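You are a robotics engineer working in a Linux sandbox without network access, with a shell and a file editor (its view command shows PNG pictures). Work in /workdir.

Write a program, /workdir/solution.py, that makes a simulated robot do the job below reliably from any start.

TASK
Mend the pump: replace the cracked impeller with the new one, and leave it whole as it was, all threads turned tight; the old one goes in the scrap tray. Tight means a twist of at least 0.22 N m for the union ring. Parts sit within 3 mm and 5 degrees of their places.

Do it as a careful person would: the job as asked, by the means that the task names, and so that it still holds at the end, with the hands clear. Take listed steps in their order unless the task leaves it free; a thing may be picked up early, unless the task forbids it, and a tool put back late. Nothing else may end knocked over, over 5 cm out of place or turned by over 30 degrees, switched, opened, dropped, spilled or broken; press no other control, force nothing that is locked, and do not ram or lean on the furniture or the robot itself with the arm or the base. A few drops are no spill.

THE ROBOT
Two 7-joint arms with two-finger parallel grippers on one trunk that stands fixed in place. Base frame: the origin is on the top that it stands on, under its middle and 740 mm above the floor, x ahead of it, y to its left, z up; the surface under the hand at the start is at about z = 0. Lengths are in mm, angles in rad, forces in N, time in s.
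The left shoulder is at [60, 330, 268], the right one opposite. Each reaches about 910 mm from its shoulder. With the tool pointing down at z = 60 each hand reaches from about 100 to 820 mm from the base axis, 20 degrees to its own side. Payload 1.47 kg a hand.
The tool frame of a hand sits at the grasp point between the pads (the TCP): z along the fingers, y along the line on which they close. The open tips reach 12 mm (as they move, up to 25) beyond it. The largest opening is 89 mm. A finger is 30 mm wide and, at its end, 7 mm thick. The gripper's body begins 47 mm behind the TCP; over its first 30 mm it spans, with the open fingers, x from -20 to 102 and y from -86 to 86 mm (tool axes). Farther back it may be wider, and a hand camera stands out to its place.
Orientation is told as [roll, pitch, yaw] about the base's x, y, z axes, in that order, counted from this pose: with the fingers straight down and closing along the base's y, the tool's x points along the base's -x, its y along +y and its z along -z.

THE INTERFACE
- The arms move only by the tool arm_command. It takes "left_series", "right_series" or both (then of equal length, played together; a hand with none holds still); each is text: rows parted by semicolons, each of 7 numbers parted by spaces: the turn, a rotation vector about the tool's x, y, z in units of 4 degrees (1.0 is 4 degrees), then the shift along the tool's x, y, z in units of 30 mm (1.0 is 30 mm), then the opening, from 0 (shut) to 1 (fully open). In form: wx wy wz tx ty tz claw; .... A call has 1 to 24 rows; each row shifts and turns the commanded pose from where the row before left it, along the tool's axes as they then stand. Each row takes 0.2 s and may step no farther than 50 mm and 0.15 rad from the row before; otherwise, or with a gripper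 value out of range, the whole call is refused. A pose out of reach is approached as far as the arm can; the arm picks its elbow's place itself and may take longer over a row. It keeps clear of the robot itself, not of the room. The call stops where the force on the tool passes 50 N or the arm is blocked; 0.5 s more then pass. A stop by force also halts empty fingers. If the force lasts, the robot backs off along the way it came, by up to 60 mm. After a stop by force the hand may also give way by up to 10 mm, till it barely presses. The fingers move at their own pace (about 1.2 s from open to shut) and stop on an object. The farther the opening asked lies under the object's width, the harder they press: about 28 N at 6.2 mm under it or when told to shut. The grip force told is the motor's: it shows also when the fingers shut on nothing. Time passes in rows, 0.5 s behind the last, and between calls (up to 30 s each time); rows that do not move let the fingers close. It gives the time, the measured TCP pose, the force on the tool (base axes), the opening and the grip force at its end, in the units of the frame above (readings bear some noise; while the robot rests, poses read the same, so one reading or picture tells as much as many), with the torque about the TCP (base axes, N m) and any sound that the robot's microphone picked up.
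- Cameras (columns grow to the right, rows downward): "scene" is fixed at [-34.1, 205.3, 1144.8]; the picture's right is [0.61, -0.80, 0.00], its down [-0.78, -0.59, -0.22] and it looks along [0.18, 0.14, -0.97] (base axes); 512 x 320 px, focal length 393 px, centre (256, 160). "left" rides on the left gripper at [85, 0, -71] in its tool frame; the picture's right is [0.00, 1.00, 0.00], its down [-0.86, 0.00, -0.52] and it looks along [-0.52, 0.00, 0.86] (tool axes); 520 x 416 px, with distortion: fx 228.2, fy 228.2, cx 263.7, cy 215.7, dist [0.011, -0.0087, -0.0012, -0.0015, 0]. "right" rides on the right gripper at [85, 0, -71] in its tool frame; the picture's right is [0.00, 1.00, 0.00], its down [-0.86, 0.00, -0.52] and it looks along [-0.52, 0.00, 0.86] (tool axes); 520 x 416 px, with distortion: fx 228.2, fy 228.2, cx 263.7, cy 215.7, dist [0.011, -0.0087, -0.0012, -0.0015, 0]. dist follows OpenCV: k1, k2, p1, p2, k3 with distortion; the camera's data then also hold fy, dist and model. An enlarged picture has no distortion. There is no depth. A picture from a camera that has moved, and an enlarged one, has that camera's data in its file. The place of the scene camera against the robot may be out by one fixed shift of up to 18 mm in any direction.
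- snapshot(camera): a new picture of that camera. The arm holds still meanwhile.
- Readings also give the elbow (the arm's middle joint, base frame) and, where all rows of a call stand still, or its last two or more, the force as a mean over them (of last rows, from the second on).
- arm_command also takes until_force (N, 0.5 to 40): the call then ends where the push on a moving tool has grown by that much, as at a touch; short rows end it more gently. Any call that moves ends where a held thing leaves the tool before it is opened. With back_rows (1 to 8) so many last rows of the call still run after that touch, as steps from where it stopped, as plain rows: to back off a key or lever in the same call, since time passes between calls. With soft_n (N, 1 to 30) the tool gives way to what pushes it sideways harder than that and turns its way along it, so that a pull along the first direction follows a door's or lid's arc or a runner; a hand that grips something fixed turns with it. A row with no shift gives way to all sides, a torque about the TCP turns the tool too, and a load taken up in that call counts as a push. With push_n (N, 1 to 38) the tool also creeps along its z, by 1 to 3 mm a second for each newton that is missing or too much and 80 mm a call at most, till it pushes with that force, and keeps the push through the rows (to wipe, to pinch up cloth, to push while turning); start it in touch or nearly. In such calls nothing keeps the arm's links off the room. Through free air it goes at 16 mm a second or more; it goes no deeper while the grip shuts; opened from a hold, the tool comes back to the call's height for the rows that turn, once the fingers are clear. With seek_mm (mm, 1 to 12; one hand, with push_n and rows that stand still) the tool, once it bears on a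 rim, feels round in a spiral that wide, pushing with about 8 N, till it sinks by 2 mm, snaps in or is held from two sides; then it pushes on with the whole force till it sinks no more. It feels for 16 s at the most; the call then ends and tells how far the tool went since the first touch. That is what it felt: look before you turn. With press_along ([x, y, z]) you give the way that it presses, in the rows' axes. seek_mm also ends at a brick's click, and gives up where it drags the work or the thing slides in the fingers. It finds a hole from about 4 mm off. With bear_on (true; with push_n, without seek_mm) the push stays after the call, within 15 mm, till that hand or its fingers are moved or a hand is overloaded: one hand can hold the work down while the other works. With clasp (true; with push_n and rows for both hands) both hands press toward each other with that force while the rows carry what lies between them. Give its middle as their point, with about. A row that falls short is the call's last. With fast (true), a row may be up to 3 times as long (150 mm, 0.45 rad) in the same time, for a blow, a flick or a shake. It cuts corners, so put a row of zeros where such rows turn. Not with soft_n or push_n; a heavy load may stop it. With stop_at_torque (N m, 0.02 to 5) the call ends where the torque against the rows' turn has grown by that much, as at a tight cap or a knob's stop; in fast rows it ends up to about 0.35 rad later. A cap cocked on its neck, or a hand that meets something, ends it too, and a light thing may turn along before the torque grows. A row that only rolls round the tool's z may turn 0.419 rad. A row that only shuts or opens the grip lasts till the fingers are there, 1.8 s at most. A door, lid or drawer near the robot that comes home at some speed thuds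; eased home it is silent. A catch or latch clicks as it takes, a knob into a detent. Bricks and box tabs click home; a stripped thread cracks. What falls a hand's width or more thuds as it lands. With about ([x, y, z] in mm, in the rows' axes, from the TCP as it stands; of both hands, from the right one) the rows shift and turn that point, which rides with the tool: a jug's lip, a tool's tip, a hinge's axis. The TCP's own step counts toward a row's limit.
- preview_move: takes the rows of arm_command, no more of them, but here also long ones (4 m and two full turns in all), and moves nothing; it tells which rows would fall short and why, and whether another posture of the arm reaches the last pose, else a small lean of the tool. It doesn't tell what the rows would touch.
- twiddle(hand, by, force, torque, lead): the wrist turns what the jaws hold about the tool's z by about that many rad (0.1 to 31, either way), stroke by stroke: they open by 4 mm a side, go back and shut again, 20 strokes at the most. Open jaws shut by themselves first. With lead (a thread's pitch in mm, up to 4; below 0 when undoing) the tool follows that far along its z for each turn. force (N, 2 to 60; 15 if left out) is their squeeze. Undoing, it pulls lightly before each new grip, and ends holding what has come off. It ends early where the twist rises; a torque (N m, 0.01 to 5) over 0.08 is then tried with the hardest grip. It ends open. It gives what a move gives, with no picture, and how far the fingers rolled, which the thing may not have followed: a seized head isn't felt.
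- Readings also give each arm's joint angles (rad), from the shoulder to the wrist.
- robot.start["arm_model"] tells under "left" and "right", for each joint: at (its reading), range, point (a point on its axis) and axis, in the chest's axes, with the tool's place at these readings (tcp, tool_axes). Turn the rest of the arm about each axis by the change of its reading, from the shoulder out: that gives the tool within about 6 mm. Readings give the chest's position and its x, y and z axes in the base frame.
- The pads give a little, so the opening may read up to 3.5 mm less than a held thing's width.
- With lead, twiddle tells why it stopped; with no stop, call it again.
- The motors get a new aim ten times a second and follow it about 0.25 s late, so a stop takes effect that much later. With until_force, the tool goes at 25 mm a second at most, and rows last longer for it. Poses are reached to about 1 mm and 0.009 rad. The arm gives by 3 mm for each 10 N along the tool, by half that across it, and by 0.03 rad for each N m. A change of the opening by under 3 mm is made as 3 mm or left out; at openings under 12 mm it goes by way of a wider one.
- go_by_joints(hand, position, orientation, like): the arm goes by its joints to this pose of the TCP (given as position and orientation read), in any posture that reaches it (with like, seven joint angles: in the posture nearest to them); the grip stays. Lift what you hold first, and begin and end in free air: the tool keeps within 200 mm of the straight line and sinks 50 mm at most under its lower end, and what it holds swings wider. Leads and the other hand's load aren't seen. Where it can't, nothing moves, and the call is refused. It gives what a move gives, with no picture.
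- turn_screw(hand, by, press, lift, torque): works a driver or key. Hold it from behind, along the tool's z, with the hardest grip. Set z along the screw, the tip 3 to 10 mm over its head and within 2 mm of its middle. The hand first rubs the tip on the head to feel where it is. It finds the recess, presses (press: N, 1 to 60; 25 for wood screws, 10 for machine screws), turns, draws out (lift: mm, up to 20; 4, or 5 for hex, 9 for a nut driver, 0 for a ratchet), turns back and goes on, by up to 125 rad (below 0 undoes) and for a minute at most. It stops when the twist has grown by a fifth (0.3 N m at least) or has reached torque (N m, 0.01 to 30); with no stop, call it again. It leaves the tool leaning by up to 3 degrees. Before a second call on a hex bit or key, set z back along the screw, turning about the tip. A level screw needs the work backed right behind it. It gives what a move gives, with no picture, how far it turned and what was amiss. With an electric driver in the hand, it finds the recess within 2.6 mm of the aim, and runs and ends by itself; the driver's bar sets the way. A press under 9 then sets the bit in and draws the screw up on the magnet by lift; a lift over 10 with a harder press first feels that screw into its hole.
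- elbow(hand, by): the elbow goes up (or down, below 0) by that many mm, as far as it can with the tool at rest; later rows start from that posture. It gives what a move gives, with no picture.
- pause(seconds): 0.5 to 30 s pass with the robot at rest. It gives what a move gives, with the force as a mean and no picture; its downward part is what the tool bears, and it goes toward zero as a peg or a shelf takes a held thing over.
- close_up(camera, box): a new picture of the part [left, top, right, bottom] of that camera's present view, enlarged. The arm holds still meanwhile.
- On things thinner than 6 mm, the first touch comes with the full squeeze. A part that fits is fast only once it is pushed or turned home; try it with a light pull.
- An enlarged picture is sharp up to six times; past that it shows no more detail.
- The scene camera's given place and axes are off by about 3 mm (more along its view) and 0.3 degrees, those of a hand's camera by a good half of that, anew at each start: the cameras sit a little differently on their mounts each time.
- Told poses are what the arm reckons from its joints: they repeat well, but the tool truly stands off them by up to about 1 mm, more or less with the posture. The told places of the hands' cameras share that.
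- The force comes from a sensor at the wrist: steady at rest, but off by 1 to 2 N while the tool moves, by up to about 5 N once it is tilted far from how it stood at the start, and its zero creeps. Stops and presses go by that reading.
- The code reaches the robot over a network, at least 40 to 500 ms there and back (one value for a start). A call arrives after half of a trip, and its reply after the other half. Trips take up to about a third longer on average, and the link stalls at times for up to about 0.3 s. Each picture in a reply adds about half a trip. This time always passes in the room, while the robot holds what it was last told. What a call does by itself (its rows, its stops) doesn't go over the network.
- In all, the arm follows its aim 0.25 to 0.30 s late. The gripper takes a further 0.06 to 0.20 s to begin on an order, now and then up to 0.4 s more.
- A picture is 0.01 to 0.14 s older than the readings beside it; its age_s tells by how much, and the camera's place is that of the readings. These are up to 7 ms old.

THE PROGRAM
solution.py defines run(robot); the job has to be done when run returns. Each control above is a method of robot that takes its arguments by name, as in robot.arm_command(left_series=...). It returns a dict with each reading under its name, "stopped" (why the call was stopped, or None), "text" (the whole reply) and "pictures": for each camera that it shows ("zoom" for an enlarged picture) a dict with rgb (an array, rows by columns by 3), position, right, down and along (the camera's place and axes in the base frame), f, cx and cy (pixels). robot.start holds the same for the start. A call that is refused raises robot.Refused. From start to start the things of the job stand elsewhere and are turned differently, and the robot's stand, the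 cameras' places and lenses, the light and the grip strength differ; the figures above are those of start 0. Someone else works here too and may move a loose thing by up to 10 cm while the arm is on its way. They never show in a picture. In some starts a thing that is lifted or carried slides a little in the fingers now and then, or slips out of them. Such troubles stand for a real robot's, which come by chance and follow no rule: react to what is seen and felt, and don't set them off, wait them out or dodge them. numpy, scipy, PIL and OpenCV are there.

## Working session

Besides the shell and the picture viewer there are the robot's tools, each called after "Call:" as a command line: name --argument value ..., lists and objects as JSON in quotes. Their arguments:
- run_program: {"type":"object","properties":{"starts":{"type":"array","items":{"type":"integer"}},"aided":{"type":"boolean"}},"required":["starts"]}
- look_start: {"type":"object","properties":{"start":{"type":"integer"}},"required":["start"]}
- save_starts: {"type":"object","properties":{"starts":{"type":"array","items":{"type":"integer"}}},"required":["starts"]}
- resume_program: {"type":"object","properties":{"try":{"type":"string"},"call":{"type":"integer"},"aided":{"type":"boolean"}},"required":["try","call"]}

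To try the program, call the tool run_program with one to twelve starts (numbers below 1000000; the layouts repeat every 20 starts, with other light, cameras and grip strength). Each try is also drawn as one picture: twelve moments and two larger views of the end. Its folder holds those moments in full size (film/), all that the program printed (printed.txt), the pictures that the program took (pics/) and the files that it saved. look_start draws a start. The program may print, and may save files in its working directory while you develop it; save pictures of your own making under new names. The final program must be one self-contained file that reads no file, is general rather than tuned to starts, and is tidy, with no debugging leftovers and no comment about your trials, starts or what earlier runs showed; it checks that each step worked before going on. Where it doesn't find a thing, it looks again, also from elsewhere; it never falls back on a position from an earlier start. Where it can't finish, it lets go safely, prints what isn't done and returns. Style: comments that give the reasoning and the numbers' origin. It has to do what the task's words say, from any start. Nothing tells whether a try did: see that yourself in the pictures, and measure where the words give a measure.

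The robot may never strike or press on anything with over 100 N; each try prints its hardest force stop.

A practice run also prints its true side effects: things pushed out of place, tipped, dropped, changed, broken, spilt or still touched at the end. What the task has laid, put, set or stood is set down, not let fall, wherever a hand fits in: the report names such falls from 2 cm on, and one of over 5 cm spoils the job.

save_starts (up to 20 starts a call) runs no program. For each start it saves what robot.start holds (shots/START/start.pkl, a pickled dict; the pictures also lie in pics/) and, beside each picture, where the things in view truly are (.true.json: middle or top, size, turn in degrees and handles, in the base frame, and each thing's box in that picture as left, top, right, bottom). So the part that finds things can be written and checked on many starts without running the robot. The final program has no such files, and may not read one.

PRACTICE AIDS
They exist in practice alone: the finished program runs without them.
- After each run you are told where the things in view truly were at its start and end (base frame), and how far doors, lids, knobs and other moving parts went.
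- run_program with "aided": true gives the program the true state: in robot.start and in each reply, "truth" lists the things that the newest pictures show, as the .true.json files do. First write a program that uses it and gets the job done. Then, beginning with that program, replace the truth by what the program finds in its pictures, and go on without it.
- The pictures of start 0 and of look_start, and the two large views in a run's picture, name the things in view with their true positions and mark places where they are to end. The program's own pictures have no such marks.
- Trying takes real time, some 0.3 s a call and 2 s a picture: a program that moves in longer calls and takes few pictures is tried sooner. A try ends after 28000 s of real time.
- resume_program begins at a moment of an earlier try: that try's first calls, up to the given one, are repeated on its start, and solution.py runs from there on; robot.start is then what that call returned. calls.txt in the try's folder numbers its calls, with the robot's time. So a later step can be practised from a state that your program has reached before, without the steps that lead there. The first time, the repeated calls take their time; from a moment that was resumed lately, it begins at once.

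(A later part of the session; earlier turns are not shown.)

```bash
cd /workdir && cat src/p6_arms.py
```

```text
# ------------------------------------------------------------------ moving and looking

OPENING = 89                # the jaws' largest opening
CARRY = 205                 # TCP height for travel: whatever is held then clears the pump by 20 mm
LOW = 62                    # a foot this high clears all loose things, and does not bounce far if it slips
ARM_GAP = 35                # the robot may refuse to bring the balls of its two arms closer than this
LEEWAY = 8                  # by so much a gap may be under the safe one where nothing better is to be had
YAWS = np.arange(24) * np.pi / 12


def ball_gap(points, radii, balls):
    """The least gap between each set of balls (..., n, 3) and fixed ones (x, y, z, radius)."""
    gaps = (cdist(points.reshape(-1, 3), balls[:, :3]) - balls[:, 3]).min(1)
    return (gaps.reshape(points.shape[:-1]) - radii).min(-1)


def between(a, b, count):
    return a[..., None, :] + (b - a)[..., None, :] * np.linspace(0, 1, count)[:, None]


class Arms:
    """Both arms: their readings, cameras and straight moves, and the planning of longer ones."""

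    def __init__(self, robot):
        self.robot, self.state = robot, robot.start
        self.chain = {hand: Chain(hand, robot.start) for hand in HANDS}
        self.claw = {hand: min(1.0, self.read(hand, 'grip_width') / OPENING) for hand in HANDS}
        self.held = dict.fromkeys(HANDS)
        # Rows count from the commanded pose, which no reading tells: a hand that a grip has pulled
        # aside stays there until it moves again. So it is kept track of here.
        self.aim = {hand: self.pose(hand) for hand in HANDS}
        self.tint = dict.fromkeys(HANDS + ('scene',), (1, 1, 1))
        self.bias = dict.fromkeys(HANDS, np.zeros(3))   # by which a hand's camera misplaces things, in the tool's axes
        self.random = np.random.default_rng(0)
        self.room = None
        self.things = lambda: []        # upright cylinders on the bench: (place, radius, height, how solid)

    def call(self, control, **arguments):
        reply = getattr(self.robot, control)(**arguments)
        if 'left_position' in reply:
            self.state = reply
        watch(self, control, arguments, reply)  #D
        for hand, part in self.held.items():
            if part and self.read(hand, 'grip_width') < part.width - 6:
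                self.held[hand], self.aim[hand] = None, self.pose(hand)
                part.place, part.standing = self.place(hand)[:2], False
                raise Lost(part)
        return reply

    def read(self, hand, what):
        return np.array(self.state[f'{hand}_{what}'], float)

    def place(self, hand):
        return self.read(hand, 'position')

    def axes(self, hand):
        return Rotation.from_euler('xyz', self.read(hand, 'orientation')).as_matrix() @ TOOL_DOWN

    def pose(self, hand):
        return self.place(hand), self.axes(hand)

    def joints(self, hand):
        return self.read(hand, 'joint angles')

    def balls(self, hand):
        return np.column_stack([self.chain[hand].balls(self.joints(hand), self.read(hand, 'grip_width')), RADIUS])

    # ---- pictures

    def robot_balls(self, camera):
        """The parts of the robot that a camera may have in view, a little enlarged."""
        balls = [self.balls(hand)[LINK < (6 if hand == camera else 8)] for hand in HANDS]
        return np.concatenate(balls + [TRUNK]) + [0, 0, 0, 8]

    def view(self, camera, picture, balls):
        view = View(picture, self.tint[camera])
        view.hide(balls)
        if camera in HANDS:
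            view.shown[LOAD_ROW if self.held[camera] else FINGER_ROW:] = False
        return view

    def shot(self, camera):
        return camera, self.call('snapshot', camera=camera)['pictures'][camera], self.robot_balls(camera)

    def look(self, camera):
        return self.view(*self.shot(camera))

    def quarter_turns(self, hand):
        """Yields with the hand as it stands and at each quarter turn from there that is free. Only the
        last joint turns, so the arm stays where it is."""
        yield
        first = self.joints(hand)[6]
        for angle in sorted(wrap(first + np.pi / 2 * np.arange(1, 4)).clip(-2.9, 2.9), key=lambda a: abs(a - first)):
            path = [self.joints(hand), np.append(self.joints(hand)[:6], angle)]
            if not self.room or self.spare(hand, path[:1], between(*path, 30), self.balls(other(hand))).min() > -4:
                self.travel(hand, path)
                yield

    def panorama(self, hand):
        return [self.shot(hand) for _ in self.quarter_turns(hand)]

    def zoom(self, hand, point, half):
        """An enlarged picture of what lies within half mm of a point."""
        lens = self.robot.start['pictures'][hand]
        height, width = np.shape(lens['rgb'])[:2]
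        x, y, z = self.axes(hand).T @ (point - self.place(hand)) - CAMERA
        depth = CAMERA_ALONG @ (x, z)
        middle = np.array([lens['cx'], lens['cy']]) + lens['f'] * np.array([y, CAMERA_DOWN @ (x, z)]) / depth
        size = np.array([1.25, 1]) * np.clip(half * lens['f'] / depth, 36, height / 2 - 1)
        middle = middle.clip(size, [width, height] - size)
        box = [int(v) for v in (*(middle - size), *(middle + size))]
        view = View(self.call('close_up', camera=hand, box=box)['pictures']['zoom'], self.tint[hand])
        view.eye -= self.axes(hand) @ self.bias[hand]
        view.hide(self.robot_balls(hand))
        return view

    # ---- straight moves

    def shift(self, hand, by=(0, 0, 0), turn=(0, 0, 0), step=25, spin=0.14, rows=1, **stops):
        """Shift the tool (base axes) and turn it (its own axes) in even rows of at most step mm
        and spin rad. Gives the reason if the move was stopped."""
        by, turn, (place, axes) = np.array(by, float), np.array(turn, float), self.aim[hand]
        count = max(rows, math.ceil(np.linalg.norm(by) / step), math.ceil(np.linalg.norm(turn) / spin))
        text = [' '.join(f'{v:.5f}' for v in (*np.degrees(turn) / 4 / count,
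                                              *Rotation.from_rotvec(-turn * i / count).apply(axes.T @ by) / 30 / count,
                                              self.claw[hand])) for i in range(count)]
        self.aim[hand] = place + by, axes @ Rotation.from_rotvec(turn).as_matrix()
        for first in range(0, count, 24):
            stopped = self.call('arm_command', **{f'{hand}_series': '; '.join(text[first:first + 24])}, **stops)['stopped']
            if stopped:
                break
        # A stretched arm gives way by up to 1 mm for each newton; a greater miss means that it could go no farther.
        miss = np.linalg.norm(self.place(hand) - place - by) - np.linalg.norm(self.read(hand, 'wrist_force'))
        if stopped or miss > 6 or 'push_n' in stops:
            self.aim[hand] = self.pose(hand)
            return stopped or 'it fell short'

    def move(self, hand, place, axes=None, **how):
        """Go straight to a pose, upright unless axes are given."""
        here, now = self.aim[hand]
        axes = down(yaw_of(now)) if axes is None else axes
        return self.shift(hand, place - here, Rotation.from_matrix(now.T @ axes).as_rotvec(), **how)

    def settle(self, hand, place, axes=None):
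        """Go to a pose in free air and take out what the first move has missed."""
        axes = down(yaw_of(self.aim[hand][1])) if axes is None else axes
        for _ in range(3):
            stopped = self.move(hand, place, axes)
            self.aim[hand] = self.pose(hand)
            if stopped or np.linalg.norm(self.place(hand) - place) < 0.35:
                return

    def sink(self, hand, height, **how):
        return self.shift(hand, (height - self.aim[hand][0][2]) * UP, **how)

    def rise(self, hand, height=CARRY, **how):
        if self.place(hand)[2] < height - 3:
            return self.sink(hand, height, **how)

    def jaws(self, hand, opening):
        """Set the opening and give the width that the jaws come to."""
        self.claw[hand] = float(np.clip(opening / OPENING, 0, 1))
        self.shift(hand)
        return float(self.read(hand, 'grip_width'))

    # ---- planning

    def gaps(self, hand, q, opening, touching=None, avoid=None):
        """How much more than a safe gap (mm) the postures q keep from each of: the bench, the room, the trunk,
        the other arm's column (or the balls in avoid), the arm itself, its joints' limits, and the things.
        A thing at the place touching is what the hand works on, and does not count."""
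        chain, part = self.chain[hand], self.held[hand]
        balls = chain.balls(q, opening)
        points, radii = balls[..., ~COLUMN, :], RADIUS[~COLUMN]
        gaps = [(points[..., 2] - radii + 30 * FINGERS[~COLUMN]).min(-1) - 10]
        if part and touching is None:
            place, axes = chain.tool(q)
            load = place + axes[..., 2] * (part.grip - part.radius)
            points, radii = np.concatenate([points, load[..., None, :]], -2), np.append(radii, part.radius + 10)
        arm = self.balls(other(hand))[COLUMN] if avoid is None else avoid
        own = np.linalg.norm(balls[..., LINK >= 6, None, :] - balls[..., None, LINK <= 2, :], axis=-1)
        gaps += [(self.room.distance(points) - radii).min(-1) - 12,
                 ball_gap(points, radii, TRUNK) - 10, ball_gap(points, radii, arm) - ARM_GAP - LEEWAY,
                 (own - RADIUS[LINK >= 6, None] - RADIUS[LINK <= 2]).min((-1, -2)) - 8,
                 200 * (np.minimum(q - chain.range[:, 0], chain.range[:, 1] - q).min(-1) - 0.06),
                 100 * (q[..., 3] - 0.55)]           # the elbow is straight at 0.4 rad
        for xy, radius, height, solid in self.things():
            if touching is None or apart(xy, touching) > 20:
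                out = np.hypot(points[..., 0] - xy[0], points[..., 1] - xy[1]) - radius
                gap = (np.hypot(out.clip(0), (points[..., 2] - height).clip(0)) - radii).min(-1) - 3
                gaps.append(np.maximum(gap, solid * gap))
        return np.stack(gaps, -1)

    def slack(self, *arguments, **options):
        return self.gaps(*arguments, **options).min(-1)

    def spare(self, hand, ends, q, avoid=None):
        """The slack of postures on a way, where no gap needs to be wider than at the ends of that way."""
        opening = self.read(hand, 'grip_width')
        need = np.minimum(4, self.gaps(hand, np.array(ends), opening, avoid=avoid).min(0) - 2)
        return (self.gaps(hand, q, opening, avoid=avoid) - need).min(-1)

    def options(self, hand, xy, low, opening, roll=0, like=None, touching=None, tools=down(YAWS)):
        """Ways to work at a place with one of these tool axes, best first: (slack, postures from the travel
        height straight down to low and on through a turn by roll). With like, postures near that are preferred."""
        chain, touching = self.chain[hand], xy if touching is None else touching
        q = np.concatenate([chain.postures(at(xy, low), axes, 30 if len(tools) > 1 else 120) for axes in tools])
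        if len(q) == 0:
            return []
        usual, weight = (self.joints(hand), 0.25) if like is None else (like, 3)

        def cost(slack, q):
            return 3 * np.exp(-np.maximum(slack, -60) / 15) + weight * np.linalg.norm((q - usual) * [1, 1, 1, 1, 1, 1, 0.6], axis=-1)
        q = q[np.argsort(cost(self.slack(hand, q, opening, touching), q))[:400 if roll else 120]]
        lift = max(0, CARRY - low) * UP
        sweeps = [chain.follow(q, lift, steps=4)[:, ::-1], q[:, None]]
        if roll:
            sweeps.append(chain.follow(q, turn=roll * UP))
            sweeps.append(chain.follow(sweeps[-1][:, -1], lift, steps=2))
        sweeps = np.concatenate(sweeps, 1)
        slack = self.slack(hand, sweeps, opening, touching).min(1)
        return [(slack[i], sweeps[i]) for i in np.argsort(cost(slack, q))[:40] if slack[i] > -LEEWAY]

    def path(self, hand, start, goal, avoid=None):
        """Postures to pass through, on straight lines in joint space, or None."""
        ends, count = [start, goal], 8 + int(12 * abs(goal - start).max())
        if self.spare(hand, ends, between(start, goal, count), avoid).min() > 0:
            return ends
        for spread in (0.15, 0.3, 0.5, 0.8, 1.1):
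            vias = start + (goal - start) * self.random.uniform(0.2, 0.8, (150, 1)) + self.random.normal(0, spread, (150, 7))
            vias = vias[self.spare(hand, ends, vias, avoid) > 8][:40]
            if len(vias):
                legs = np.concatenate([between(start, vias, count), between(vias, goal, count)], 1)
                length = np.linalg.norm(vias - start, axis=1) + np.linalg.norm(vias - goal, axis=1)
                clear = self.spare(hand, ends, legs, avoid).min(1) > 0
                if clear.any():
                    return [start, vias[clear][length[clear].argmin()], goal]

    def pieces(self, hand, path):
        """The path in pieces so short that the robot has no other way to take between their ends."""
        way = [path[0]]
        for a, b in zip(path, path[1:]):
            size = (abs(b - a) * [1, 1, 1, 1, 1, 1, 0.45]).max() / 0.8
            if self.held[hand]:
                size = max(1.5 * size, np.linalg.norm(np.diff(self.chain[hand].tool(between(a, b, 9))[0], axis=0), axis=1).sum() / 110)
            way += list(between(a, b, 2 + int(size))[1:])
        return way

    def lowered(self, hand, path):
        """The way from the present posture along a path, with the held part no higher than it has to be."""
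        chain, part, way = self.chain[hand], self.held[hand], [self.joints(hand)]
        path = self.pieces(hand, path)
        for i, q in enumerate(path):
            lower = chain.follow(q, min(0, LOW + part.grip - chain.tool(q)[0][2]) * UP, steps=3)[::-1]
            legs = [between(way[-1], lower, 8)] + [between(lower, then, 8) for then in path[i + 1:i + 2]]
            clear = self.slack(hand, np.concatenate(legs, 1), part.width).min(1) > 3
            way.append(lower[clear.argmax()] if clear.any() else q)
        return way

    def astray(self, hand, q):
        return np.linalg.norm(self.chain[hand].balls(self.joints(hand), 0) - self.chain[hand].balls(q, 0), axis=1).max()

    def carry(self, hand, q):
        """Take the tool to where it is in posture q, at 100 mm a second, if the arm can follow on its own.
        A part that slips at the pace of go_by_joints is flung off the bench."""
        (place, axes), (here, now) = self.chain[hand].tool(q), self.aim[hand]
        way = self.chain[hand].follow(self.joints(hand), place - here, Rotation.from_matrix(axes @ now.T).as_rotvec())
        if self.spare(hand, [self.joints(hand), q], way, self.balls(other(hand))).min() > -3:
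            return self.move(hand, place, axes, step=20)

    def travel(self, hand, path):
        way = self.pieces(hand, path)[1:]
        for q in way:
            if self.held[hand]:
                if self.carry(hand, q):
                    return False
                if self.astray(hand, q) < (8 if q is way[-1] else 25):
                    continue
            place, axes = self.chain[hand].tool(q)
            try:
                reply = self.call('go_by_joints', hand=hand, position=place.tolist(), like=q.tolist(),
                                  orientation=Rotation.from_matrix(axes @ TOOL_DOWN).as_euler('xyz').tolist())
            except self.robot.Refused as error:
                note('refused', error)  #D
                return False
            self.aim[hand] = self.pose(hand)
            if reply['stopped'] or self.astray(hand, q) > 40:
                note('travel ended', reply['stopped'], self.joints(hand) - q)  #D
                return False
        return True

    def make_way(self, hand, swept):
        """See that this idle arm is clear of the balls that the other is going to sweep."""
        chain, now = self.chain[hand], self.joints(hand)

        def gap(q):
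            return ball_gap(chain.balls(q, OPENING)[..., ~COLUMN, :], RADIUS[~COLUMN], swept)
        if gap(now) > ARM_GAP + LEEWAY:
            return True
        # Postures near and far with the hand high and roughly downward, half of them with the shoulder turned
        # about. An upright upper arm is left out: there the first and third joints share a turn as they like.
        q = now + self.random.normal(0, [1, 0.6, 0.7, 0.6, 0.3, 0.6, 0], (6000, 7)) * self.random.uniform(0.2, 1.2, (6000, 1))
        q[::2, :3] = wrap(q[::2, :3] * [1, -1, 1] + [np.pi, 0, np.pi])
        place, axes = chain.tool(q)
        q = q[(place[:, 2] > 300) & (axes[:, 2, 2] < -0.7) & (abs(q[:, 1]) > 0.15) & (q[:, 5] > 0.4)][:2000]
        avoid = self.balls(other(hand))
        slack, gaps = self.slack(hand, q, OPENING, avoid=avoid), gap(q)
        cost = 3 * np.exp(-slack.clip(-60) / 20) + 6 * np.exp(-gaps / 80) + 0.4 * np.linalg.norm(q - now, axis=1)
        q = q[[i for i in np.argsort(cost) if slack[i] > -LEEWAY and gaps[i] > ARM_GAP - 5][:60]]
        if len(q):
            direct = self.spare(hand, [now], between(now, q, 16), avoid).min(1) > 0
            for goal in [*q[:2], *q[direct][:3], *q[2:4]]:
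                path = self.path(hand, self.joints(hand), goal, avoid)
                note('make way', hand, goal, self.slack(hand, goal, OPENING, avoid=avoid), gap(goal), path and len(path))  #D
                if path and self.travel(hand, path):
                    return True
        return gap(self.joints(hand)) > ARM_GAP - 15

    def ease(self, hand):
        """Take a hand that could go no farther a small step aside, to where its arm has the most room."""
        steps, now, avoid = 20 * np.pad(circle(12), ((0, 0), (0, 1))), self.joints(hand), self.balls(other(hand))
        q = np.array([now] + [self.chain[hand].follow(now, step, steps=1)[-1] for step in steps])
        best = self.slack(hand, q, self.read(hand, 'grip_width'), avoid=avoid).argmax()
        note('ease', hand, best)  #D
        if best:
            self.shift(hand, steps[best - 1], step=10, until_force=6)

    def visit(self, hand, xy, low, opening, **how):
        """Bring a hand over xy, ready to go straight down to low. Gives the posture that it will have down there."""
        for each in HANDS:
            if not self.held[each]:
                self.rise(each)
        options = self.options(hand, xy, low, opening, **how)
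        for slack, sweep in options[:3] + options[3::6]:
            start = self.chain[hand].follow(self.joints(hand), max(0, CARRY - self.place(hand)[2]) * UP)[-1]
            path = self.path(hand, start, sweep[0])
            note('visit', hand, xy, 'slack', slack, sweep[4], path and len(path))  #D
            if path:
                path = self.lowered(hand, path) if self.held[hand] else path
                postures = np.concatenate([between(a, b, 2 + 28 // len(path)) for a, b in zip(path, path[1:])] + [sweep])
                balls = self.chain[hand].balls(postures, OPENING)
                swept = np.column_stack([balls.reshape(-1, 3), np.tile(RADIUS + 20 * FINGERS, len(postures))])
                if self.make_way(other(hand), swept):
                    if self.travel(hand, path):
                        return sweep[4]
                    self.ease(hand)
        raise Trouble(f'the {hand} hand finds no way to ({xy[0]:.0f}, {xy[1]:.0f})')
```

```bash
cd /workdir && sed -n 1,330p src/p7_job.py
```

```text
# ------------------------------------------------------------------ the job

PITCH = 2.5                 # of the ring's thread, which holds for three turns
TURNS = 3
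TIGHT = 0.22                # N m, as the task asks
STROKE = np.pi / 2          # one stroke of the wrist on the ring
LOOK = 80                   # parts are measured from this far above the height at which they are taken
TRAY_FLOOR = 4
HOUSING_TOP = 111
# Board, and motor with housing; then the circles on which the board's corners and the outlet lie.
# Those are mostly air, so a hand may feel its way into them if nothing else will do.
MAYBE = 1 / 6
PUMP_SHAPE = [(50, 12, 1), (31, 126, 1), (80, 14, MAYBE), (58, 100, MAYBE)]


class Mender:
    def __init__(self, robot):
        self.arms = Arms(robot)
        self.arms.things = self.things
        self.ring, self.cover, self.old, self.new = self.parts = new_parts()
        self.pump = self.tray = None
        self.hand = self.posture = None     # the hand that works on the pump, and its arm's posture there

    def things(self):
        things = [(p.place, p.radius, p.height, 1) if p.standing else (p.place, p.radius + 12, min(p.height, 2 * p.radius), 1)
                  for p in self.parts if p.place is not None]
        if self.pump is not None:
            things += [(self.pump, *size) for size in PUMP_SHAPE]
            if self.cover.place is None and self.cover not in self.arms.held.values():
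                things.append((self.pump, 12, self.cover.seat + self.cover.height, 1))
        return things + ([] if self.tray is None else [(self.tray, 80, 24, MAYBE)])

    # ---- finding things

    def survey(self):
        """Look round from where the hands stand, and from elsewhere until pump and tray are found."""
        arms = self.arms
        shots = arms.panorama('left') + arms.panorama('right') + [arms.shot('scene')]
        for camera in arms.tint:
            arms.tint[camera] = tint_of([arms.view(*shot) for shot in shots if shot[0] == camera])
        views = [arms.view(*shot) for shot in shots]
        elsewhere = self.viewpoints((300, 0))
        while True:
            arms.room = room = Room(views)
            self.pump, self.tray = next(iter(room.pumps()), None), room.tray(views)
            feet = [(chain.shoulder, 70) for chain in arms.chain.values()] + [((0, 0), 60)]
            room.map_obstacles(self.pump, feet + [(xy, 88) for xy in (self.pump, self.tray) if xy is not None])
            if self.pump is not None and self.tray is not None:
                break
            more = next(elsewhere, None)
            if more is None:
                raise Trouble('the pump or the scrap tray is nowhere to be seen')
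            views = views + more
        self.new.place = next(iter(room.sightings(self.new, views, self.taken(self.new))), None)
        note('survey', self.pump, self.tray, self.new.place)  #D
        self.choose_hand()

    def hover(self, xy, height):
        """Bring an empty hand to a height over a place, or else beside it. Gives that hand, or None."""
        arms = self.arms
        hands = sorted((hand for hand in HANDS if not arms.held[hand]),
                       key=lambda hand: abs(apart(arms.chain[hand].shoulder, xy) - 400) - 200 * (hand == self.hand))
        for aside, hand in itertools.product([0, *40 * circle(6), *80 * circle(6)], hands):
            with contextlib.suppress(Trouble):
                arms.visit(hand, xy + aside, height, OPENING)
                arms.jaws(hand, OPENING)
                return hand

    def viewpoints(self, around):
        """Panoramas from high over the bench: first over one place, then over others, ever farther from it."""
        arms = self.arms
        grid = PLAN[10::50, 10::50][arms.room.margin[10::50, 10::50] > 40][:, :2]
        for xy in [np.array(around, float)] + sorted(grid, key=lambda xy: apart(xy, around))[1:12]:
            hand = self.hover(xy, 330)
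            if hand:
                yield [arms.view(*shot) for shot in arms.panorama(hand)] + [arms.look('scene')]

    def taken(self, part):
        """Patches in which something other than this part has been seen."""
        others = [(p.place, p.radius + 8) for p in self.parts if p is not part and p.place is not None]
        return others + [(self.pump, 84 if part.colour == 'brass' else 50)]

    def leads(self, part):
        """Points at which a loose part may be, from ever wider looks round the place where it was. Colour
        alone does not tell it from the pump, so the pump is looked at closely in any case."""
        last, part.place, tried = self.pump if part.place is None else part.place, None, []
        if apart(last, self.pump) < 20:
            yield at(self.pump, 125)
        for count, views in enumerate(self.viewpoints(last)):
            for view in views:
                self.hide_others(view, part)
            dump('views', (views, self.taken(part) + tried, part.name, TRUTH.get(NAMES.get(part.name, part.name))))  #D
            for xy in self.arms.room.sightings(part, views, self.taken(part) + tried, last)[:2]:
                yield at(xy, 20)
                tried.append((xy, 15))
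            if count == 0 and apart(last, self.pump) < 200:
                yield at(self.pump, 125)
                for way in circle(4) @ rz(0.4)[:2, :2]:
                    yield at(self.pump + 50 * way, 30)

    def hide_others(self, view, part):
        """Leave out the loose parts that have the same colour as this one."""
        view.hide([(*p.place, p.height / 2 if p.standing else p.radius, p.radius + (6 if p.standing else 13))
                   for p in self.parts if p is not part and p.place is not None and p.colour == part.colour])

    def inspect(self, part, point):
        """The pose of the part if close pictures from several sides show it near a point, or None."""
        arms = self.arms
        for _ in range(2):
            hand = self.hover(point[:2], CARRY)
            if not hand:
                return None
            views = [arms.zoom(hand, point, 70) for _ in arms.quarter_turns(hand)]
            for view in views:
                view.hide([(*self.pump, z, 30) for z in (30, 60, 90) if point[2] < HOUSING_TOP])
                self.hide_others(view, part)
            foot, axis, match = part.locate(views, point, 0 if point[2] < HOUSING_TOP else part.seat)
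            middle, lowest = foot + axis * part.height / 2, part.lowest(foot, axis)
            note('locate', part.name, point, foot, axis, 'low', lowest, 'ov', match, off(part, middle[:2]), [keep(v, 'l', part, foot, axis) for v in views][0])  #D
            # Something has to bear it: the bench, the tray, the pump's board or the pump itself.
            out = apart(middle, self.pump)
            borne = 70 < lowest < 135 if out < 35 else lowest < (24 if out < 90 else 16)
            if match < 0.4 or not borne:
                return None
            if apart(middle, point) < 40:
                break
            point = middle
        if match < part.likely:
            return None
        if lowest < 8 or out > 90:          # heights are less sure than that it rests on the bench
            foot[2] -= lowest - TRAY_FLOOR * (apart(middle, self.tray) < 45)
        part.place = middle[:2]
        return foot, axis

    def find(self, part):
        """The pose of a part that is not known to stand at its place."""
        for point in self.leads(part):
            pose = self.inspect(part, point)
            if pose:
                return pose
        raise Trouble(f'the {part.name} is nowhere to be found')

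    def measure(self, hand, part, xy, foot=0):
        """The place of an upright part near xy, from a close picture taken straight over it; or None."""
        arms = self.arms
        for spread in (30, 6, 6):
            arms.move(hand, at(xy, foot + part.grip + LOOK))
            view = arms.zoom(hand, at(xy, foot + part.height / 2), part.radius + spread + 8)
            self.hide_others(view, part)
            if foot and part is self.ring:      # the cover's barb hides some of it
                view.shown &= ~ndimage.binary_dilation(view.colour('brass'), iterations=2)
            guesses = xy + np.mgrid[-spread:spread + 1:6, -spread:spread + 1:6].reshape(2, -1).T
            seen, _, overlap = part.fit([view], lambda numbers: (at(numbers, foot), UP), [guesses])
            seen = seen[:2]
            note('measure', part.name, seen, round(overlap, 2), 'off', off(part, seen), keep(view, 'm', part, at(seen, foot)))  #D
            if overlap < 0.5:
                return None
            if apart(seen, xy) < 4 or apart(seen, xy) > 25:
                break
            xy = seen
        return seen

    # ---- taking and putting down

    def grasp(self, hand, part):
        """Shut the jaws, and open them again unless they stop at the part's width."""
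        if abs(self.arms.jaws(hand, part.squeeze) - part.width) < PAD_GIVE:
            return True
        note('bad grasp', part.name, self.arms.read(hand, 'grip_width'))  #D
        self.arms.jaws(hand, part.opening)
        return False

    def let_go(self, hand, **how):
        arms = self.arms
        part, arms.held[hand] = arms.held[hand], None
        arms.jaws(hand, arms.read(hand, 'grip_width') + part.play)
        arms.rise(hand, **how)

    def lift(self, hand, part, by):
        self.arms.held[hand], part.place = part, None
        self.arms.shift(hand, by * UP, step=12)

    def pick_up(self, hand, part):
        """Take a part that stands on the bench. False if it does not stand at its place."""
        arms = self.arms
        arms.jaws(hand, part.opening)
        # In the posture in which it was set down, or else near that at the pump: the arm swings round while it is empty.
        like = self.posture if part.posture is None else part.posture
        arms.visit(hand, part.place, part.grip, part.opening, like=like if hand == self.hand else None)
        seen = self.measure(hand, part, part.place)
        if seen is None or apart(seen, part.place) > 20:
            part.place, part.standing = part.place if seen is None else seen, seen is not None
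            return False
        arms.settle(hand, at(seen, part.height + 29))
        touch = arms.sink(hand, part.grip, step=4, until_force=5)
        if touch or not self.grasp(hand, part):
            note('pick failed', touch)  #D
            part.standing = False
            return False
        self.lift(hand, part, LOW)
        return True

    def grips(self, part, foot, axis):
        """Ways to take a part however it lies: (worth, hand, TCP, tool axes, width, how it is then righted).
        The jaws close across its axis; the hand leans along that, and rolls round it."""
        heading, floor = math.atan2(axis[1], axis[0]), part.lowest(foot, axis)
        floor = max(floor, HOUSING_TOP) if floor > 60 and not part.hole else floor
        rolls = np.radians([0, -20, 20, -35, 35] if abs(axis[2]) < 0.9 else [0, -30, 30, -60, 60, 90])
        for handle, side, lean, roll in itertools.product(part.handles, (-1, 1), np.radians(range(-75, 76, 15)), rolls):
            axes = Rotation.from_rotvec(roll * axis).as_matrix() @ down(heading + np.pi * (side < 0), side * lean)
            place, hold = part.hold(foot, axis, handle, axes, floor)
            if hold > 0.2:
                righted = part.righted(axes.T @ (foot - place), axes.T @ axis)
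                worth = min(hold, 0.6) - 0.6 * max(righted[0], 0.1) + 0.3 * axes[2, 2] ** 2 - 0.25 * (handle[2] > part.width)
                for hand in HANDS:
                    options = self.arms.options(hand, place[:2], place[2], handle[2] + part.play, touching=part.place, tools=[axes])
                    for slack, _ in options[:1]:
                        yield worth + 0.08 * min(slack, 8) + 0.1 * (hand == self.hand), hand, place, axes, handle[2], righted

    def stand_up(self, part, foot, axis):
        """Take a part that lies, sits on something or stands in a tight corner, and put it on free bench
        as upright as the hand can turn it. False if no hand finds room to try."""
        arms = self.arms
        # Chance has a small say, so that a grip that fails is not tried over and over.
        grips = sorted(self.grips(part, foot, axis), key=lambda grip: arms.random.uniform(0, 0.1) - grip[0])
        for worth, hand, place, axes, width, (tilt, lean, rest) in grips[:6]:
            note('stand up', part.name, len(grips), worth, hand, place, 'z', axes[:, 2], 'w', width, 'tilt, left, lean', np.degrees([math.acos(axis[2]), tilt, lean]), rest)  #D
            arms.jaws(hand, width + part.play)
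            try:
                arms.visit(hand, place[:2], place[2], width + part.play, touching=part.place, tools=[axes])
            except Trouble:
                continue
            before = place - 45 * axes[:, 2]
            if not arms.move(hand, before + 20 * UP, axes, until_force=6):
                arms.settle(hand, before, axes)
                arms.move(hand, place, axes, step=4, until_force=5)
            note('approach', arms.place(hand) - place, arms.read(hand, 'wrist_force'))  #D
            caught = arms.jaws(hand, part.squeeze) if np.linalg.norm(arms.place(hand) - place) < 4 else 0
            note('caught', caught)  #D
            if not part.width - PAD_GIVE < caught < 2 * part.radius + PAD_GIVE:
                arms.jaws(hand, width + part.play)
                arms.shift(hand, -30 * axes[:, 2])
                return True
            as_planned = abs(caught - width) < PAD_GIVE
            if not as_planned:      # held by another piece of it: it goes, as it lies, to where it is seen better
                lean, rest = math.atan2(axes[2, 0], -axes[2, 2]), place[2] - part.lowest(foot, axis)
            self.lift(hand, part, LOW)
            self.put_aside(hand, {hand, self.hand}, rest, lean)
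            part.standing = as_planned and tilt < 0.1
            return True
        return False

    def rake(self, part, floor):
        """Push a part that no hand can take towards free bench with the fingertips, at its middle or to one
        side of that. False if there is no room for that either, or if the part is up on the pump."""
        arms, space, strokes = self.arms, self.space(part), []
        # With that opening the fingertips cover a square; at that height they clear the floor at any lean.
        opening, low, reach = 14, floor + 33, max(part.radius, part.height / 2) + FINGER_HALF + 6
        for way, side, lean, hand in itertools.product(circle(12), (0, -18, 18), (0.0, 0.5, 1.0), HANDS):
            start, stroke = part.place - reach * way + side * way[::-1] * (-1, 1), at((reach + 35) * way, 0)
            room = space[cell(part.place + np.arange(20, 81, 20)[:, None] * way)].clip(0, 80).mean()
            if room > 10 and floor < 20:
                for slack, sweep in arms.options(hand, start, low, opening, touching=part.place, tools=down(YAWS, lean))[:16:4]:
                    slack = min(slack, arms.slack(hand, arms.chain[hand].follow(sweep[-1], stroke), opening, part.place).min())
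                    if slack > -LEEWAY:
                        worth = room + 2 * min(slack, 5) - 10 * lean - 0.5 * abs(side)
                        strokes.append((worth, hand, start, arms.chain[hand].tool(sweep[-1])[1], stroke))
        for worth, hand, start, axes, stroke in sorted(strokes, key=lambda stroke: -stroke[0])[:12:3]:
            note('rake', part.name, len(strokes), worth, hand, start, axes[:, 2], stroke)  #D
            with contextlib.suppress(Trouble):
                arms.jaws(hand, opening)
                arms.visit(hand, start, low, opening, touching=part.place, tools=[axes])
                if not arms.sink(hand, low, step=5, until_force=5):
                    arms.shift(hand, stroke, step=5, until_force=5)
                return True
        return False

    def fetch(self, hand, part):
        """Get a loose part into a hand. If it is out of reach, the other hand passes it on."""
        arms = self.arms

        def takers():
            return [h for h in (hand, other(hand)) if arms.options(h, part.place, part.grip, part.opening)]
        for _ in range(12):
            if part.place is not None and part.standing and takers():
                taker = takers()[0]
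                if self.pick_up(taker, part):
                    if taker == hand:
                        return
                    self.put_aside(taker, HANDS)
            else:
                foot, axis = self.find(part)
                part.standing = axis[2] > math.cos(0.2) and part.lowest(foot, axis) < 2 and bool(takers())
                if not (part.standing or self.stand_up(part, foot, axis) or self.clear_round(part)
                        or self.rake(part, part.lowest(foot, axis))):
                    raise Trouble(f'the {part.name} lies where no hand can take it')
        raise Trouble(f'the {part.name} cannot be picked up')

    def clear_round(self, part):
        """Move the part that stands nearest to one that the hands cannot get at. False if none is near."""
        neighbours = [p for p in self.parts if p.standing and p.place is not None
                      and apart(p.place, part.place) < 130 and apart(p.place, self.tray) > 45]
        if neighbours:
            self.transfer(min(neighbours, key=lambda p: apart(p.place, part.place)), self.park)
        return bool(neighbours)

    def set_down(self, hand, xy, rest, axes=None):
        """Lower the held part until it stands, with the TCP at about the height rest, and let go.
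        False if it meets something well before."""
        arms = self.arms
        part = arms.held[hand]
        arms.move(hand, at(xy, arms.aim[hand][0][2]), axes, step=20)
        slide = part.height - part.handles[0][0]        # so far it may have slid down in the fingers
        if arms.sink(hand, rest + slide + 2, step=5, until_force=5):
            arms.rise(hand, rest + LOW)
            return False
        arms.sink(hand, rest - 9, step=1.5, until_force=2.5)
        note('set down', part.name, arms.place(hand) - at(xy, rest), arms.read(hand, 'wrist_force'))  #D
        part.place, part.standing = arms.place(hand)[:2], True
        part.posture = arms.joints(hand) if hand == self.hand and arms.axes(hand)[2, 2] < -0.99 else None
        self.let_go(hand)
        return True

    def ground_is(self, hand, xy, radius, test):
        """Whether what the hand's camera shows of the ground round xy passes a test."""
        view = self.arms.look(hand)
        good, shown = view.sample(test(view), PLAN[near(xy, radius)])
        note('ground', xy, (good & shown).sum(), shown.sum(), len(shown), 'true', true_in_hand(self.arms, hand))  #D
```

```bash
cd /workdir && sed -n 331,700p src/p7_job.py; cat src/debug.py
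```

```text
        return (good & shown).sum() >= 0.88 * shown.sum()

    def space(self, part):
        """For each cell of the bench, how far it is from anything but this part."""
        room, things = self.arms.room, [thing[:2] for thing in self.things() if thing[0] is not part.place]
        return ndimage.distance_transform_edt(room.bare & (room.margin > 30) & ~patches(things)) * CELL

    def put_aside(self, hand, takers, rest=None, lean=0.0):
        """Stand the held part on bare bench near the pump, where all of takers reach it with ease."""
        arms = self.arms
        part = arms.held[hand]
        rest, space = part.grip if rest is None else rest, self.space(part)
        score = space.clip(0, 110) - 0.25 * np.linalg.norm(PLAN[..., :2] - self.pump, axis=-1) - 1000 * (space < 55)
        for taker in takers:    # an arm works best 330 to 560 mm from its column
            score -= (abs(np.linalg.norm(PLAN[..., :2] - arms.chain[taker].shoulder[:2], axis=-1) - 445) - 115).clip(0)
        for _ in range(16):
            xy = PLAN.reshape(-1, 3)[score.argmax(), :2] * 1.0
            score[near(xy, 60)] = -np.inf
            if (all(any(slack > 10 for slack, _ in arms.options(h, xy, part.grip, part.opening)) for h in takers)
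                    and any(slack > 0 for slack, _ in arms.options(hand, xy, rest, part.opening, tools=down(YAWS, lean)))):
                arms.visit(hand, xy, rest, part.opening, tools=down(YAWS, lean))
                # Something may have been put there since the survey.
                if (self.ground_is(hand, xy, 50, lambda view: view.bare(0.2, 180))
                        and self.set_down(hand, xy, rest, down(yaw_of(arms.axes(hand)), lean))):
                    return True
        raise Trouble(f'there is no free place for the {part.name}')

    def park(self):
        return self.put_aside(self.hand, [self.hand])

    def tray_spot(self, hand):
        """A place in the tray that this hand reaches, as near the middle as will do; or None."""
        def worth(xy):
            options = self.arms.options(hand, xy, TRAY_FLOOR + self.old.grip, self.old.opening, touching=self.tray)
            return min(options[0][0], 25) - 0.1 * apart(xy, self.tray) if options else -np.inf
        # 25 mm along and 8 mm across keep the impeller 15 mm from the rim.
        spots = [self.tray[:2] + (rz(self.tray[2]) @ [25 * along, 8 * across, 0])[:2]
                 for along, across in [(0, 0), *itertools.product((-1, 1), repeat=2)]]
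        worths = [worth(spots[0])]
        worths += [worth(xy) for xy in spots[1:] if worths[0] < 22]
        return spots[np.argmax(worths)] if max(worths) > -np.inf else None

    def scrap(self):
        """Stand the cracked impeller, which the pump's hand holds, in the tray."""
        arms, hand, old = self.arms, self.hand, self.old
        if self.tray_spot(hand) is None:
            self.put_aside(hand, HANDS)
            hand = other(hand)
            self.fetch(hand, old)
        spot = self.tray_spot(hand)
        if spot is not None:
            arms.visit(hand, spot, TRAY_FLOOR + old.grip, old.opening, touching=self.tray)
            red = self.ground_is(hand, spot, 24, lambda view: view.colour('red') | (view.light > 160))     # or glaring
            if red and self.set_down(hand, spot, TRAY_FLOOR + old.grip):
                return True
        # The tray has been moved: free the hand and look for it.
        self.put_aside(hand, {hand, self.hand})
        self.tray = next((tray for tray in map(arms.room.tray, self.viewpoints(self.tray[:2])) if tray is not None), None)
        if self.tray is None:
            raise Trouble('the scrap tray is nowhere to be seen')
        return False

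    # ---- at the pump

    def choose_hand(self):
        """The hand with the most room at the pump; each thing that it cannot reach costs a handing over."""
        def worth(hand):
            options = self.arms.options(hand, self.pump, self.ring.seat + self.ring.grip, self.ring.opening, STROKE)
            misses = sum([self.tray_spot(hand) is None, self.new.place is not None
                          and not self.arms.options(hand, self.new.place, self.new.grip, self.new.opening)])
            return min(options[0][0], 14) + 0.01 * options[0][0] - 8 * misses if options else -np.inf
        self.hand = max(HANDS, key=worth)

    def over_pump(self):
        """Every visit uses the same posture, so that the arm's own errors repeat."""
        self.posture = self.arms.visit(self.hand, self.pump, self.ring.seat + self.ring.grip, self.ring.opening,
                                       roll=STROKE, like=self.posture)

    def feel(self, part):
        """The TCP's height when the fingertips touch the top of a part on the pump."""
        arms, hand = self.arms, self.hand
        opening, tips = (38, 24) if part.hole else (0, 25)      # on the ring they stand beside the cover's cone
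        top = part.seat + part.height + tips
        arms.rise(hand, top + 21)
        arms.jaws(hand, opening)
        arms.settle(hand, at(self.pump, top + 18))
        arms.sink(hand, top - 6, step=1.5, until_force=3)
        height = arms.place(hand)[2]
        note('feel', part.name, height, height - top)  #D
        arms.shift(hand, 5 * UP)
        return height

    def on_ring(self, yaw, turns):
        """Take a new grip on the ring, which is this many turns undone."""
        arms, hand, ring = self.arms, self.hand, self.ring
        place = at(self.pump, ring.seat + ring.grip + PITCH * np.clip(turns, 0, TURNS))
        arms.jaws(hand, ring.opening)
        if arms.place(hand)[2] > place[2] + 8 and arms.sink(hand, place[2], step=4, until_force=8):
            raise Trouble('something is in the way of the fingers at the union ring')
        arms.shift(hand, (place - arms.aim[hand][0]) * UP, wrap(yaw_of(arms.aim[hand][1]) - yaw) * UP, spin=0.3)
        if np.linalg.norm(place - arms.aim[hand][0]) > 0.4 or arms.aim[hand][1][2, 2] > -math.cos(0.008):
            arms.move(hand, place)
        if not self.grasp(hand, ring):
            raise Trouble('the union ring is not between the fingers')
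        self.centre(turns)

    def centre(self, turns):
        """The jaws centre the tool on the ring along their line, and that corrects the pump's place."""
        if turns < TURNS - 1:
            line = self.arms.axes(self.hand)[:2, 1]
            self.pump = self.pump + line * (line @ (self.arms.place(self.hand)[:2] - self.pump))

    def unscrew(self, turns=0.0):
        """Undo the ring until it comes away in the hand."""
        arms, hand = self.arms, self.hand
        yaw = yaw_of(arms.chain[hand].tool(self.posture)[1])
        while turns < 2 * TURNS:
            self.on_ring(yaw, turns)
            stop = arms.shift(hand, PITCH * STROKE / (2 * np.pi) * UP, -STROKE * UP, spin=0.14 if turns == 0 else 0.25)
            turns += STROKE / (2 * np.pi)
            self.centre(turns)
            note('undo', turns, self.pump, arms.place(hand), arms.read(hand, 'wrist_force'), arms.read(hand, 'wrist_torque'), bool(stop))  #D
            # A light pull tells whether the thread has let go: if not, the arm gives way by under 10 mm.
            if turns > TURNS and not arms.shift(hand, 16 * UP, step=2, until_force=7):
                arms.held[hand] = self.ring
                return
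        raise Trouble('the union ring does not come off')

    def take_off_ring(self):
        arms, hand, ring = self.arms, self.hand, self.ring
        self.over_pump()
        seen = self.measure(hand, ring, self.pump, ring.seat)
        if seen is None:
            raise Trouble('the union ring is not on the pump')
        self.pump, axes = seen, arms.axes(hand)
        self.over_pump()
        ring.top = self.feel(ring)
        self.unscrew()
        arms.bias[hand] = axes.T @ at(seen - self.pump, 0)
        note('bias', arms.bias[hand], 'pump off', off(self.cover, self.pump))  #D

    def take_out(self, part):
        """Lift the cover off the pump, or pull the impeller off its spindle."""
        arms, hand = self.arms, self.hand
        self.over_pump()
        part.top = self.feel(part)
        for _ in range(3):
            arms.jaws(hand, part.opening)
            arms.settle(hand, at(self.pump, part.top + 5))
            touch = arms.sink(hand, part.seat + part.grip, step=4, until_force=6)
            if not touch and self.grasp(hand, part):
                # The arm gives way by up to 28 mm before a tight impeller begins to move.
                arms.held[hand] = part
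                stop = arms.shift(hand, 46 * UP, step=2)
                note('pull', arms.place(hand), arms.read(hand, 'wrist_force'), stop)  #D
                return
            arms.rise(hand)
        raise Trouble(f'the {part.name} cannot be gripped')

    def lower_in(self, part, rest, allowed):
        """Lower the held part down the pump's axis until it bears, no more than allowed above the height
        rest. If it does not get there, it sits askew in the fingers, and is put aside for a new grip."""
        arms, hand = self.arms, self.hand
        self.over_pump()
        arms.look(hand)  #D
        note('in hand', true_in_hand(arms, hand))  #D
        if not arms.move(hand, at(self.pump, 135 + part.grip), until_force=5):
            arms.settle(hand, at(self.pump, 130 + part.grip))
            arms.sink(hand, rest + part.grip - 6, step=2, until_force=4)
        note('lower', part.name, arms.place(hand) - at(self.pump, rest + part.grip), arms.read(hand, 'wrist_force'))  #D
        if arms.place(hand)[2] > rest + part.grip + allowed:
            arms.shift(hand, push_n=9, seek_mm=3)
            note('sought', part.name, arms.place(hand) - at(self.pump, rest + part.grip), arms.read(hand, 'wrist_force'))  #D
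        if arms.place(hand)[2] > rest + part.grip + allowed:
            self.park()
            return False
        return True

    def sits(self, part, top):
        """Whether a part that has been put on the pump is as low as it belongs; if not, it is loose again."""
        high = self.feel(part) - top
        note('sits', part.name, high)  #D
        part.place, part.standing = None if abs(high) < 1.5 else self.pump, False
        return abs(high) < 1.5

    def push_home(self):
        """Push down the pump's axis with just over the 35 N that a push fit may take. Under that load the
        arm bends aside, which would tilt the part and jam it; so each step steers back to the axis."""
        arms, hand = self.arms, self.hand
        forces = []  #D
        for _ in range(20):
            if arms.shift(hand, at(self.pump - arms.place(hand)[:2], -3), rows=2) or arms.read(hand, 'wrist_force')[2] > 36:
                break
            forces.append(round(arms.read(hand, 'wrist_force')[2]))  #D
        note('pushed', forces, arms.place(hand) - at(self.pump, self.new.seat + self.new.grip), arms.read(hand, 'wrist_force'))  #D
        arms.move(hand, at(self.pump, arms.place(hand)[2]))     # this takes the load off

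    def fit_impeller(self):
        """The rotor meets its push fit 14 mm above its seat."""
        arms, hand, new = self.arms, self.hand, self.new
        if not self.lower_in(new, new.seat, 18):
            return False
        self.push_home()
        # The stem may still lean along the pads. Jaws that shut on it crosswise draw it upright.
        arms.held[hand] = None
        arms.jaws(hand, new.opening)
        arms.settle(hand, at(self.pump, arms.place(hand)[2] + 3), down(yaw_of(arms.axes(hand)) + STROKE))
        if self.grasp(hand, new):
            arms.jaws(hand, new.opening)
        peek(self, new)  #D
        if self.sits(new, self.old.top):
            return True
        # It slides in the pads at about 25 N. If the fit is tighter than that, the fingertips press on its top.
        self.push_home()
        return self.sits(new, self.old.top)

    def fit_cover(self):
        """Its spigot has 1 mm of play in the housing; on the rim it stands 3 to 4 mm too high."""
        if not self.lower_in(self.cover, self.cover.seat, 2):
            return False
        self.let_go(self.hand, height=self.cover.top + 21)
        return self.sits(self.cover, self.cover.top)

    def tighten(self, yaw, turns):
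        """Turn on in small steps until the ring has twice borne double the twist that is asked for. The
        wrist may tremble against it, so a twist counts either way: a loose ring would yield to both."""
        arms, hand, borne = self.arms, self.hand, 0
        self.on_ring(yaw, turns)
        for _ in range(10):
            arms.shift(hand, turn=0.04 * UP, spin=0.02)
            note('over', np.degrees(wrap(yaw - yaw_of(arms.axes(hand)))), arms.read(hand, 'wrist_torque')[2])  #D
            borne += abs(arms.read(hand, 'wrist_torque')[2]) > 2 * TIGHT
            if borne == 2:
                return True
        return False

    def fit_ring(self):
        arms, hand, ring = self.arms, self.hand, self.ring
        if not self.lower_in(ring, ring.seat + PITCH * TURNS, 3):
            return False
        yaw = yaw_of(arms.axes(hand)) + STROKE
        arms.held[hand], turns, tight = None, TURNS, False
        while turns > -2 and not tight:
            self.on_ring(yaw, turns)
            stop = arms.shift(hand, -PITCH * STROKE / (2 * np.pi) * UP, STROKE * UP, spin=0.2 if turns > 0.6 else 0.1, stop_at_torque=0.15)
            turns -= max(0.05, wrap(yaw - yaw_of(arms.axes(hand))) / (2 * np.pi))
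            note('screw', turns, arms.place(hand), arms.read(hand, 'wrist_force'), arms.read(hand, 'wrist_torque'), bool(stop))  #D
            tight = stop and self.tighten(yaw, turns)
        arms.jaws(hand, ring.opening)
        if self.sits(ring, ring.top) and tight:
            return True
        ring.place = None
        self.unscrew(max(turns, 0))
        self.park()
        return False

    def transfer(self, part, put, take=None):
        """Get a part into the pump's hand and put it away, until that has worked."""
        for attempt in range(10):
            try:
                if take and attempt == 0:
                    take()
                else:
                    self.fetch(self.hand, part)
                checkpoint(self, 'held_' + part.name[:3])  #D
                if put():
                    return
            except Lost:
                note('LOST', part.name, part.place)  #D
                print(f'The {part.name} has slipped out of the fingers.')
        raise Trouble(f'the {part.name} cannot be brought to its place')

    def steps(self):
        return [('find the pump and the scrap tray', self.survey),
                ('take the union ring off', lambda: self.transfer(self.ring, self.park, self.take_off_ring)),
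                ('take the cover off', lambda: self.transfer(self.cover, self.park, lambda: self.take_out(self.cover))),
                ('scrap the cracked impeller', lambda: self.transfer(self.old, self.scrap, lambda: self.take_out(self.old))),
                ('fit the new impeller', lambda: self.transfer(self.new, self.fit_impeller)),
                ('put the cover on', lambda: self.transfer(self.cover, self.fit_cover)),
                ('screw the union ring tight', lambda: self.transfer(self.ring, self.fit_ring))]

    def withdraw(self, hand):
        """Leave a hand empty, open and above everything. What it still holds goes on free bench, or
        else straight down until it bears."""
        arms = self.arms
        with contextlib.suppress(Trouble, Lost):
            if arms.held[hand]:
                self.put_aside(hand, [hand])
        with contextlib.suppress(Lost):
            if arms.held[hand]:
                arms.sink(hand, 20, step=4, until_force=4)
        arms.held[hand] = None
        arms.jaws(hand, arms.read(hand, 'grip_width') + 15)
        arms.rise(hand, CARRY + 30, until_force=15)


def run(robot):
    mender = Mender(robot)
    steps = mender.steps()
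    try:
        while steps:
            steps[0][1]()
            steps.pop(0)
        print('The pump is mended and the cracked impeller is in the scrap tray.')
    except (Trouble, robot.Refused) as error:
        print(f'Stopped: {error}. Not done:', '; '.join(name for name, _ in steps))
    finally:
        for hand in HANDS:
            mender.withdraw(hand)
        finish(mender)  #D


# ---- practice only
import os, pickle
np.set_printoptions(precision=2, suppress=True, linewidth=220)
LOG, TRUTH, CLOCK, COUNT = [], {}, [0, 0], [0]
NAMES = {'cover': 'pump cover'}
def note(*a):
    LOG.append(f'{CLOCK[1]:3d} {CLOCK[0]:5.0f} ' + ' '.join(f'{x:.2f}' if isinstance(x, (float, np.floating)) else str(x) for x in a))
    open('log.txt', 'a').write(LOG[-1] + '\n')
def watch(arms, control, arguments, reply):
    CLOCK[0] = reply.get('time', CLOCK[0]); CLOCK[1] += 1
    for t in reply.get('truth', []):
        TRUTH[t['name']] = t
    if 'left_position' in reply:
        h = arguments.get('hand') or ('left' if 'left_series' in arguments else 'right')
        rows = np.array([[float(v) for v in r.split()] for r in arguments.get(h + '_series', '0 0 0 0 0 0 0').split(';')])
        opts = {k: v for k, v in arguments.items() if not k.endswith('series') and k not in ('hand', 'position', 'orientation', 'like')}
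        f = lambda v, n=1: ' '.join(f'{x:.{n}f}' for x in v)
        open('trace.txt', 'a').write(f"{CLOCK[1]:3d} {CLOCK[0]:5.1f} {control[:3]} {h[0]} n{len(rows)} [{f(rows[:, :3].sum(0) * 4)} | {f(rows[:, 3:6].sum(0) * 30)}] {opts or ''} p {f(arms.place(h))} o {f(np.degrees(arms.read(h, 'orientation')))} F {f(arms.read(h, 'wrist_force'))} T {f(arms.read(h, 'wrist_torque'), 2)} w {arms.read(h, 'grip_width'):.1f} g {arms.read(h, 'gripper_force'):.0f} q {f(arms.joints(h), 2)} {'STOP' if reply['stopped'] else ''}\n")
    extra = [x for x in reply.get('text', '').split('\n') if x and not x.startswith(('left_', 'right_', 'head pan', 'chest', 'time', 'left joints', 'right joints', 'truth'))]
    extra = [x for x in extra if 'changed by as much' not in x and 'grew by the amount asked' not in x]
    if extra and control not in ('snapshot', 'close_up'):
        note('   >', control, [x[:170] for x in extra])
def off(part, xy):
    t = TRUTH.get(NAMES.get(part.name, part.name))
    return t and (np.array(xy) - t['centre'][:2], t['tilt'])
def true_in_hand(arms, hand):
    part = arms.held[hand]; t = part and TRUTH.get(NAMES.get(part.name, part.name))
    return t and (arms.axes(hand).T @ (t['centre'] - arms.place(hand)) - [0, 0, part.grip - part.height / 2], t['tilt'])
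def keep(view, tag, part=None, foot=None, axis=UP):
    COUNT[0] += 1; name = f'k{COUNT[0]:02d}{tag}'
    im = view.rgb[:, :, ::-1].clip(0, 255).astype(np.uint8).copy()
    pickle.dump(dict(rgb=im[:, :, ::-1], position=view.eye, right=view.axes[0], down=view.axes[1], along=view.axes[2], f=view.f,
                     cx=view.centre[0], cy=view.centre[1], shown=np.packbits(view.shown), part=part and part.name, foot=foot, axis=axis,
                     truth=part and TRUTH.get(NAMES.get(part.name, part.name))), open(name + '.pkl', 'wb'))
    if part is not None:
        cv2.drawContours(im, cv2.findContours(np.uint8(part.silhouette(view, foot, axis) > .5), cv2.RETR_LIST, cv2.CHAIN_APPROX_NONE)[0], -1, (255, 0, 255), 1)
    cv2.imwrite(name + '.jpg', im[::-1, ::-1])
    return name
def finish(mender):
    print('calls', CLOCK[1], 'time', CLOCK[0])
def checkpoint(m, name):
    a = m.arms
    state = dict(room={k: v for k, v in vars(a.room).items() if k not in ('views', 'bare_masks')}, parts=[vars(p) for p in m.parts],
                 mender={k: v for k, v in vars(m).items() if k not in ('arms', 'parts', 'ring', 'cover', 'old', 'new')},
                 arms=dict(claw=a.claw, bias=a.bias, aim=a.aim, tint=a.tint, state=dict(a.state, pictures={})), held={h: p and p.name for h, p in a.held.items()},
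                 start=a.robot.start, call=CLOCK[1])
    import gzip
    pickle.dump(state, gzip.open(f'cp_{name}_{CLOCK[1]}.gz', 'wb', 1))
class Proxy:
    def __init__(self, robot, start): self._robot, self.start = robot, start
    def __getattr__(self, name): return getattr(self._robot, name)
def restore(robot, path):
    import gzip, glob
    s = pickle.load(gzip.open(glob.glob(path)[0]))
    m = Mender(Proxy(robot, s['start'])); a = m.arms
    a.room = Room.__new__(Room); vars(a.room).update(s['room']); vars(m).update(s['mender']); vars(a).update(s['arms'])
    for p, v in zip(m.parts, s['parts']):
        vars(p).update({k: v[k] for k in ('place', 'posture', 'top', 'standing') if k in v})
    a.held = {h: next((p for p in m.parts if p.name == n), None) for h, n in s['held'].items()}
    CLOCK[1] = s['call']
    return m
def dump(name, thing):
    import gzip
    views, rest = thing[0], thing[1:]
    small = [dict(rgb=v.rgb.clip(0, 255).astype(np.uint8), position=v.eye, right=v.axes[0], down=v.axes[1], along=v.axes[2], f=v.f, cx=v.centre[0], cy=v.centre[1], shown=v.shown) for v in views]
    pickle.dump((small, *rest), gzip.open(f'{name}_{CLOCK[1]}.gz', 'wb', 1))
def peek(m, part):
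    a = m.arms
    if 'truth' in a.robot.start:
        a.rise(m.hand, 180); a.look(m.hand); t = TRUTH.get(NAMES.get(part.name, part.name)); note('true', part.name, t and (t['centre'], t['tilt'], t['foot_top_z']))
```

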